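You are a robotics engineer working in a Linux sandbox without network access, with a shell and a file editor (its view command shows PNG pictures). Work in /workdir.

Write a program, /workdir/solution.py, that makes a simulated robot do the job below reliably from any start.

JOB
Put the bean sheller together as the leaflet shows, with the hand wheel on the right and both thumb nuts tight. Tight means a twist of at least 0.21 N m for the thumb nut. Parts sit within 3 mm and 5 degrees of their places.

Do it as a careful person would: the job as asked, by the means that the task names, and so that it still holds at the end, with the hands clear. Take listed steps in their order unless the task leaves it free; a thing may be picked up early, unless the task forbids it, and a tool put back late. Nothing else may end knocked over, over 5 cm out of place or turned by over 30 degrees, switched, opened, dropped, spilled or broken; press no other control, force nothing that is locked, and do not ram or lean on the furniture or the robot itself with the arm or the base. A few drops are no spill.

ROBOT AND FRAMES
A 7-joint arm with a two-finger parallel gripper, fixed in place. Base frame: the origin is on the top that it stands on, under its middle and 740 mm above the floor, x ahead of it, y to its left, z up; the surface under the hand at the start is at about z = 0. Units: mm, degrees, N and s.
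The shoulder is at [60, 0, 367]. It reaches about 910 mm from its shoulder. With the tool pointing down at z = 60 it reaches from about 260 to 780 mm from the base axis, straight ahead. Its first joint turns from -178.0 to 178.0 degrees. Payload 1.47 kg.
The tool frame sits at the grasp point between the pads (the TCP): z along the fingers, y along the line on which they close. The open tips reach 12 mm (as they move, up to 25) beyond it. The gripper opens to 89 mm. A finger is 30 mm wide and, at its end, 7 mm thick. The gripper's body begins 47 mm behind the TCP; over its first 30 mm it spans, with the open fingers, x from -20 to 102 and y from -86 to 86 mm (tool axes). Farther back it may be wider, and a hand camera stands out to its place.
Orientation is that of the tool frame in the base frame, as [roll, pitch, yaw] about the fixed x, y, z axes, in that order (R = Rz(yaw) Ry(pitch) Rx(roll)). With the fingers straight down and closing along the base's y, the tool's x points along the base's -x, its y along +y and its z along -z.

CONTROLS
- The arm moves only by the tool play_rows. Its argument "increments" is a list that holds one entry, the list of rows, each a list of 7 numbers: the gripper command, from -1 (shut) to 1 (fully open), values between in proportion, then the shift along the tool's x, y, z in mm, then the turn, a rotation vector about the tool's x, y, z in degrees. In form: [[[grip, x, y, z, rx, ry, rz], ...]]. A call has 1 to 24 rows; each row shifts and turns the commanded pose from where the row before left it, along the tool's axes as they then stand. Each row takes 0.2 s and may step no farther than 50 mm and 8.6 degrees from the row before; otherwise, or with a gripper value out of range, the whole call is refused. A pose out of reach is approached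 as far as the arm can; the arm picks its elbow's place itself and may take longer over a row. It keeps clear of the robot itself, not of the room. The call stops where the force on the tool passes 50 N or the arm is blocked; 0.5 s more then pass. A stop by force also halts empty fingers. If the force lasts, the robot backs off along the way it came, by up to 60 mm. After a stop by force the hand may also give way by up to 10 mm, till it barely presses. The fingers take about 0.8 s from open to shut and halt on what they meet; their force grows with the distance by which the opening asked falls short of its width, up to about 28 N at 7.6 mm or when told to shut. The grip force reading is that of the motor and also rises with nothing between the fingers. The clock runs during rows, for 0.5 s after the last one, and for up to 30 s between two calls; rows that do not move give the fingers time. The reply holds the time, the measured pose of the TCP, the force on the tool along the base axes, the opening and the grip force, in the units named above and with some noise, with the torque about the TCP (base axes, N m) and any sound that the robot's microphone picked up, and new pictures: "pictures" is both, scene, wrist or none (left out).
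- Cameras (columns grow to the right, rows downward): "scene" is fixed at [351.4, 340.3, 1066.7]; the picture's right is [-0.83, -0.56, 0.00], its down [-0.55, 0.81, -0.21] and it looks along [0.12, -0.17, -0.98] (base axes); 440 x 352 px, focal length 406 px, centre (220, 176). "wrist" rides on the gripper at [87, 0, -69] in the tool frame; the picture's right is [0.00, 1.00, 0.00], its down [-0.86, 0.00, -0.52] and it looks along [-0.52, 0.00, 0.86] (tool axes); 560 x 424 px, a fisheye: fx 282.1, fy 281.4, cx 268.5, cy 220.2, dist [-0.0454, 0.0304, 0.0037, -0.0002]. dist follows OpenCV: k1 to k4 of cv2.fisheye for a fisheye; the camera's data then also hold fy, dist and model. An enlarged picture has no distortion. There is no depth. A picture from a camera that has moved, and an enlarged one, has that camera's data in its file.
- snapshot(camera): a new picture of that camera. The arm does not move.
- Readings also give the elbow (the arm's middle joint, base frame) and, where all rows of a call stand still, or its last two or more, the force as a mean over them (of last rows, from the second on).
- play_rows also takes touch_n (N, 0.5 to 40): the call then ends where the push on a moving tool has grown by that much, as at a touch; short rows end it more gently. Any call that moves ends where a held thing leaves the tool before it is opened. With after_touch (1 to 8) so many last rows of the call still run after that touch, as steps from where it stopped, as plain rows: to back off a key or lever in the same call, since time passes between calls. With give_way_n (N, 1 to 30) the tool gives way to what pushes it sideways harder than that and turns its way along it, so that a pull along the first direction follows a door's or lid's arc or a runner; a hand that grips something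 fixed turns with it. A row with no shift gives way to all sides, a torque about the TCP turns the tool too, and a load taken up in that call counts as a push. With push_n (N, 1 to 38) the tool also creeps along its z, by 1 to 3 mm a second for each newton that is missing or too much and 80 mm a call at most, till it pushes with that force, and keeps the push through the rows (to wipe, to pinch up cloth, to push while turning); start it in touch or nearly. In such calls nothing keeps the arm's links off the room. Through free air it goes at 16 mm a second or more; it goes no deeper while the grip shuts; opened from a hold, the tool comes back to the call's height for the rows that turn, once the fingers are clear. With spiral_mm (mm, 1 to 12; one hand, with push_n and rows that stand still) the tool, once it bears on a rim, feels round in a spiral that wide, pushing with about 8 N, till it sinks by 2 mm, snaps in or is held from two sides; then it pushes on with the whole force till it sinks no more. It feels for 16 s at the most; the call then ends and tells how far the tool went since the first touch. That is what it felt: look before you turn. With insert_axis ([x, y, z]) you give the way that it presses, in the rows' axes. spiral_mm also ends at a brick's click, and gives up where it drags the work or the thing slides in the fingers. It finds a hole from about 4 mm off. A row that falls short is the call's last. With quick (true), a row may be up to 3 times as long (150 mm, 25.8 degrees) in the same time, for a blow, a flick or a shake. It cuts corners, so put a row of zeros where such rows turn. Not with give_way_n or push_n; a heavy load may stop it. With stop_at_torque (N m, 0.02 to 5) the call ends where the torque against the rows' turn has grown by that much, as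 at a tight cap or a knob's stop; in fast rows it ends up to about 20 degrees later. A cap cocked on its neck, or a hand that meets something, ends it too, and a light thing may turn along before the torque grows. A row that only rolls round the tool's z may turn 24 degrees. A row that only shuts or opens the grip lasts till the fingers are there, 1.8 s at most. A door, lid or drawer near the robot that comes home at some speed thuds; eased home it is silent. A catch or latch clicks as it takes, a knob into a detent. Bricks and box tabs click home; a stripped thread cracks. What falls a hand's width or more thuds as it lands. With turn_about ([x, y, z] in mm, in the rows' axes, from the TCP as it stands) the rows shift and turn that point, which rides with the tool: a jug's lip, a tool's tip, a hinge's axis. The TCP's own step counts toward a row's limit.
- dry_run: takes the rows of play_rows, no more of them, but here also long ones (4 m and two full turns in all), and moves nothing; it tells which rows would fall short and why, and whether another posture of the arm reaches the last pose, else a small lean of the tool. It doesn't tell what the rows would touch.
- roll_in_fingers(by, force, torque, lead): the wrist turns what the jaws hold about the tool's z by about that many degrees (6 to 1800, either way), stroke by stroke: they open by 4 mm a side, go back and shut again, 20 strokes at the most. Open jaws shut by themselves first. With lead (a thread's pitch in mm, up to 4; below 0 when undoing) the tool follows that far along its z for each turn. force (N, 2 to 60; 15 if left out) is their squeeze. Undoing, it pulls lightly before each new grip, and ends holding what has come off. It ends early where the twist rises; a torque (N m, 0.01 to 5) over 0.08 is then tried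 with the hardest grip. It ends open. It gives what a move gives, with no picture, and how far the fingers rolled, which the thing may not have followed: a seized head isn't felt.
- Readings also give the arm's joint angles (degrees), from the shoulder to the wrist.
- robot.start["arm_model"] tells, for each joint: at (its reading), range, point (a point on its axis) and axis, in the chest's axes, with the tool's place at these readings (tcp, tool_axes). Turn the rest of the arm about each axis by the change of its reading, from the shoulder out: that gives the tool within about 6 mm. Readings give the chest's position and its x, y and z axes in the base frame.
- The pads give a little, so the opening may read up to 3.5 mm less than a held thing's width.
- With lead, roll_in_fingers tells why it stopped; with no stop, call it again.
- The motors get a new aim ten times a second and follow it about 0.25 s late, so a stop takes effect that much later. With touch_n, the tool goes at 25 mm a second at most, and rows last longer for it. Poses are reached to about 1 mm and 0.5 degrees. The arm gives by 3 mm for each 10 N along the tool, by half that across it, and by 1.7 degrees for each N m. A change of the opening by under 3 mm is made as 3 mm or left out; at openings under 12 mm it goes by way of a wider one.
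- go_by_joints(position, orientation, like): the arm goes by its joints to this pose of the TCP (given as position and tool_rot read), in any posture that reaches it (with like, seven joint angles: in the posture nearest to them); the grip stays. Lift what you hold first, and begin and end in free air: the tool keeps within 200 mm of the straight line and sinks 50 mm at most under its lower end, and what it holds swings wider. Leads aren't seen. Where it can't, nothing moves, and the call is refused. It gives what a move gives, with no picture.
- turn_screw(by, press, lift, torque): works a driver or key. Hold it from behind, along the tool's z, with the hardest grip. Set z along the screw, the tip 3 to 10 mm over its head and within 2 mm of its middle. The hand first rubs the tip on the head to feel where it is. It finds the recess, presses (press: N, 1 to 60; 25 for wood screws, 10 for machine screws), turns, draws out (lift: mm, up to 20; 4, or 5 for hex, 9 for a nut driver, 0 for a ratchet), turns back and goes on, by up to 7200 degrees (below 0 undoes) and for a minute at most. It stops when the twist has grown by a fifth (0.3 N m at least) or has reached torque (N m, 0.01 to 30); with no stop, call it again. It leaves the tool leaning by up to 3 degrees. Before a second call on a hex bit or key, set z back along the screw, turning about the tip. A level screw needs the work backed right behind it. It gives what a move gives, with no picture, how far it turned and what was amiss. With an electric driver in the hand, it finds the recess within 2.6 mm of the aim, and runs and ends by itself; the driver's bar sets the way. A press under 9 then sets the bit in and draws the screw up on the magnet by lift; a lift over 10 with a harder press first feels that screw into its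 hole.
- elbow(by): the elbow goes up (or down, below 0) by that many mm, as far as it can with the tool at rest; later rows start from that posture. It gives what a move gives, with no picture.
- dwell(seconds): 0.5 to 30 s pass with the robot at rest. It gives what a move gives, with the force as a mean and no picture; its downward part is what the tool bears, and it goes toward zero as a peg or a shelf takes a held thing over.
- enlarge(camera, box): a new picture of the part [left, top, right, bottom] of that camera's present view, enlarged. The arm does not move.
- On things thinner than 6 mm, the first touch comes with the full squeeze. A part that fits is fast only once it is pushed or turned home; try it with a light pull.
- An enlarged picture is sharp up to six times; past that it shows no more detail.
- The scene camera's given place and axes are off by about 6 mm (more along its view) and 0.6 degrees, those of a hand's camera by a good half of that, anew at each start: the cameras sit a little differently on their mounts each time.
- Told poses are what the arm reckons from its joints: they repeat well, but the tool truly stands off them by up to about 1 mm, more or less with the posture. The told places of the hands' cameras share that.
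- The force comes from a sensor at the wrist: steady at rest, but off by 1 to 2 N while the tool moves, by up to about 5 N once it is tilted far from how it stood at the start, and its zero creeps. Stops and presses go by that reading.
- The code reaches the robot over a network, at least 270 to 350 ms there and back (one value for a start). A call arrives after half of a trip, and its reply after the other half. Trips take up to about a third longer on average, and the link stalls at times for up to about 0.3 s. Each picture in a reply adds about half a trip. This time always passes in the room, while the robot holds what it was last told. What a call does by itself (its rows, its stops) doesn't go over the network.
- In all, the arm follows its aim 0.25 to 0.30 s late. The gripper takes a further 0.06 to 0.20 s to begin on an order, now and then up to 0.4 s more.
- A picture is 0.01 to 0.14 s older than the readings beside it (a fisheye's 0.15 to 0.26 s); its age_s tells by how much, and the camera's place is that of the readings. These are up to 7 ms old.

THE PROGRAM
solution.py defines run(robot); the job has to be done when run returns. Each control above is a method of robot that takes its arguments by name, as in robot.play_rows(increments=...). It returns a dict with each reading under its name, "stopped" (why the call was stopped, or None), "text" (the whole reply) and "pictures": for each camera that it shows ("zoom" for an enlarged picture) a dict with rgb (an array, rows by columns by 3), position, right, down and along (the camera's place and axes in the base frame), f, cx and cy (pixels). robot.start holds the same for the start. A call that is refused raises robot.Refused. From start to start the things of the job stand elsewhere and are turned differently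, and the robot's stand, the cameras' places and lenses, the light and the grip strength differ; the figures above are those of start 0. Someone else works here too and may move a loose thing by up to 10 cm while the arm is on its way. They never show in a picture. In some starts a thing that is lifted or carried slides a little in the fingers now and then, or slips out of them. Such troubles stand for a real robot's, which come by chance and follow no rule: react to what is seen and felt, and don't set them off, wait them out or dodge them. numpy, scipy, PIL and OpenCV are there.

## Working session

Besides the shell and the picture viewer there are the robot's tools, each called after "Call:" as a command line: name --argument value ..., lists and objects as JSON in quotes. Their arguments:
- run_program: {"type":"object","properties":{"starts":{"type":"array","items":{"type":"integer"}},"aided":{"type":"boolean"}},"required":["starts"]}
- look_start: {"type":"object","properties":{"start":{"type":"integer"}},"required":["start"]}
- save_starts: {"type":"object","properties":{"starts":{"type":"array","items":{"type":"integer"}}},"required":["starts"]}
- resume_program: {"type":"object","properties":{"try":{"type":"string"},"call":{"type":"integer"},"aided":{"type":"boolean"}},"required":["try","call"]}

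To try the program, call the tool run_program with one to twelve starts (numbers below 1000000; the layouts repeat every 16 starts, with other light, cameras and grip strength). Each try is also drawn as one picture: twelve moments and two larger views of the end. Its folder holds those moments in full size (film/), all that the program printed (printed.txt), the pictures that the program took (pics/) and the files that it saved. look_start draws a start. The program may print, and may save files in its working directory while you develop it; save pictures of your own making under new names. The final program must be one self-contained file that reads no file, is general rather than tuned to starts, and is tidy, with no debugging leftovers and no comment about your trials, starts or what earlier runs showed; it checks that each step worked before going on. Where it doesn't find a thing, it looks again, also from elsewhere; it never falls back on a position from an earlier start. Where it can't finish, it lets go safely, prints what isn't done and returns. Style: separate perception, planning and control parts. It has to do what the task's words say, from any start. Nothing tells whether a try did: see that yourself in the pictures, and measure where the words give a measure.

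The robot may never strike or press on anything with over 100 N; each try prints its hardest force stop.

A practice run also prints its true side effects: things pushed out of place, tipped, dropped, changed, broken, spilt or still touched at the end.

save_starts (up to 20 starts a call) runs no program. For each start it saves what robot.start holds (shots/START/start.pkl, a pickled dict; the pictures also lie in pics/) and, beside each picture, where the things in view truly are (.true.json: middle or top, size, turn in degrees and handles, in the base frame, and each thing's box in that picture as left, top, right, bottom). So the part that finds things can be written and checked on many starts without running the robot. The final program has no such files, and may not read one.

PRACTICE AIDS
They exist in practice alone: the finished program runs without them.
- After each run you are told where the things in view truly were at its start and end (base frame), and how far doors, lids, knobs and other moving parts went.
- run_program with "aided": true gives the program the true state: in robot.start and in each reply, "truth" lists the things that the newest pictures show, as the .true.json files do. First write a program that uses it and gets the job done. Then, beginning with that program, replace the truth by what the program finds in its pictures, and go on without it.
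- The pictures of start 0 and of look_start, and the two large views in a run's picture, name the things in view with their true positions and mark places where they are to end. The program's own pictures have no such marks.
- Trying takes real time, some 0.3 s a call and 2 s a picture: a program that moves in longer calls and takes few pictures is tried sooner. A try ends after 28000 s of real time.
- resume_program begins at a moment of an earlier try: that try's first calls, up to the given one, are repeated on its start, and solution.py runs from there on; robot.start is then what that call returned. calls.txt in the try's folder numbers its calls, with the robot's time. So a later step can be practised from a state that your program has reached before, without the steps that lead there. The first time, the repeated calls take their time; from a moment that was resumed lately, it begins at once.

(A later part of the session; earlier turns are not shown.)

View /workdir/runs/054_start245/film.png

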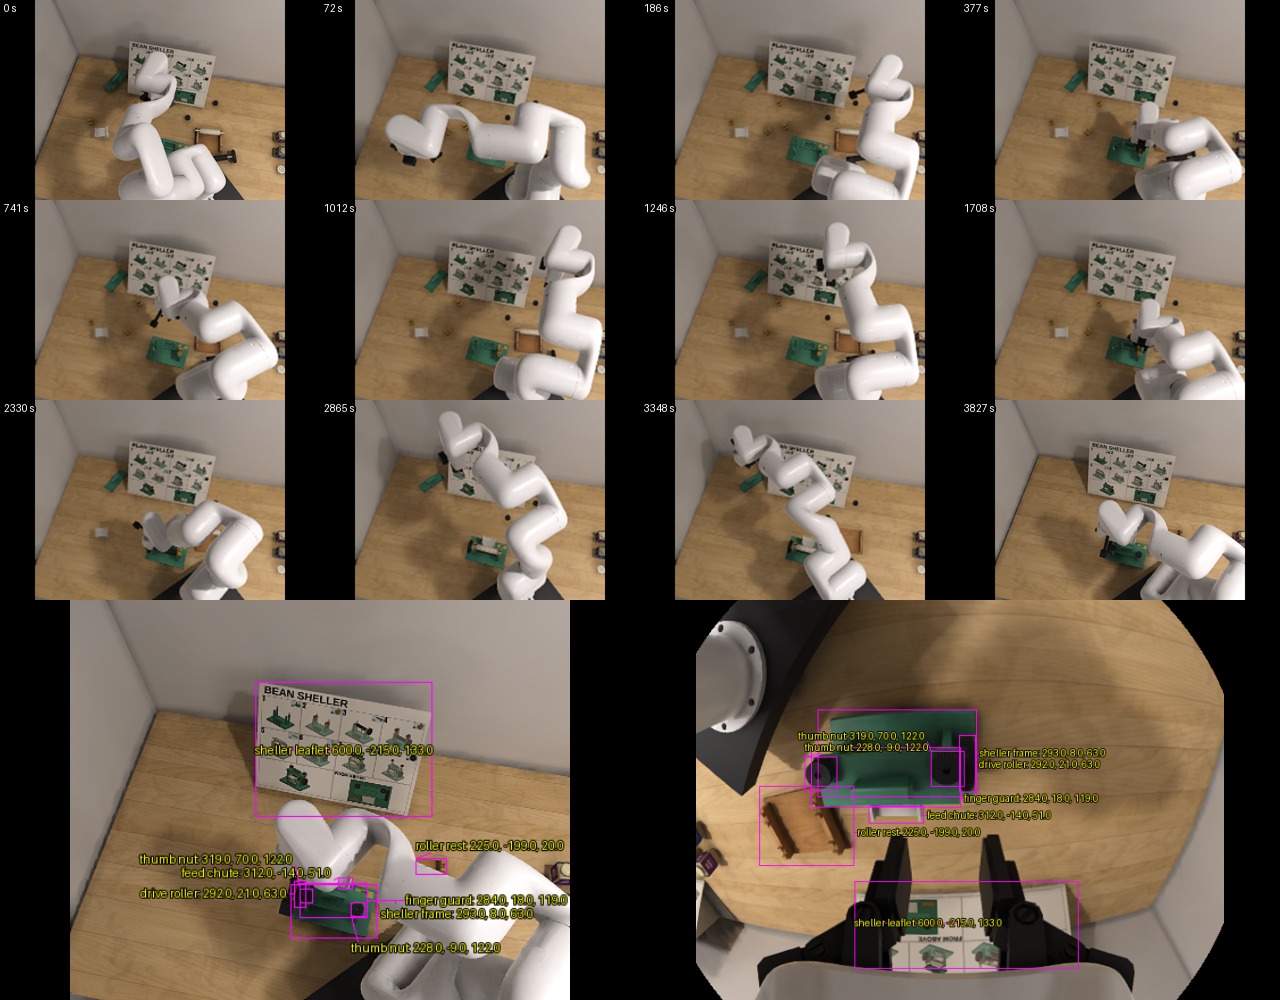

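```bash
cd /workdir && cmp solution.py final_053.py && echo "same as tested file" && python3 -m py_compile solution.py && echo compiles && wc -l solution.py && grep -nE "truth|open\(|pickle|imwrite|np\.save|np\.load" solution.py; ls runs | tail -12
```

```text
same as tested file
compiles
2464 solution.py
052_start238
053_start238
054_start243
054_start244
054_start245
054_start246
054_start247
055_start248
055_start249
055_start250
055_start251
055_start254
```

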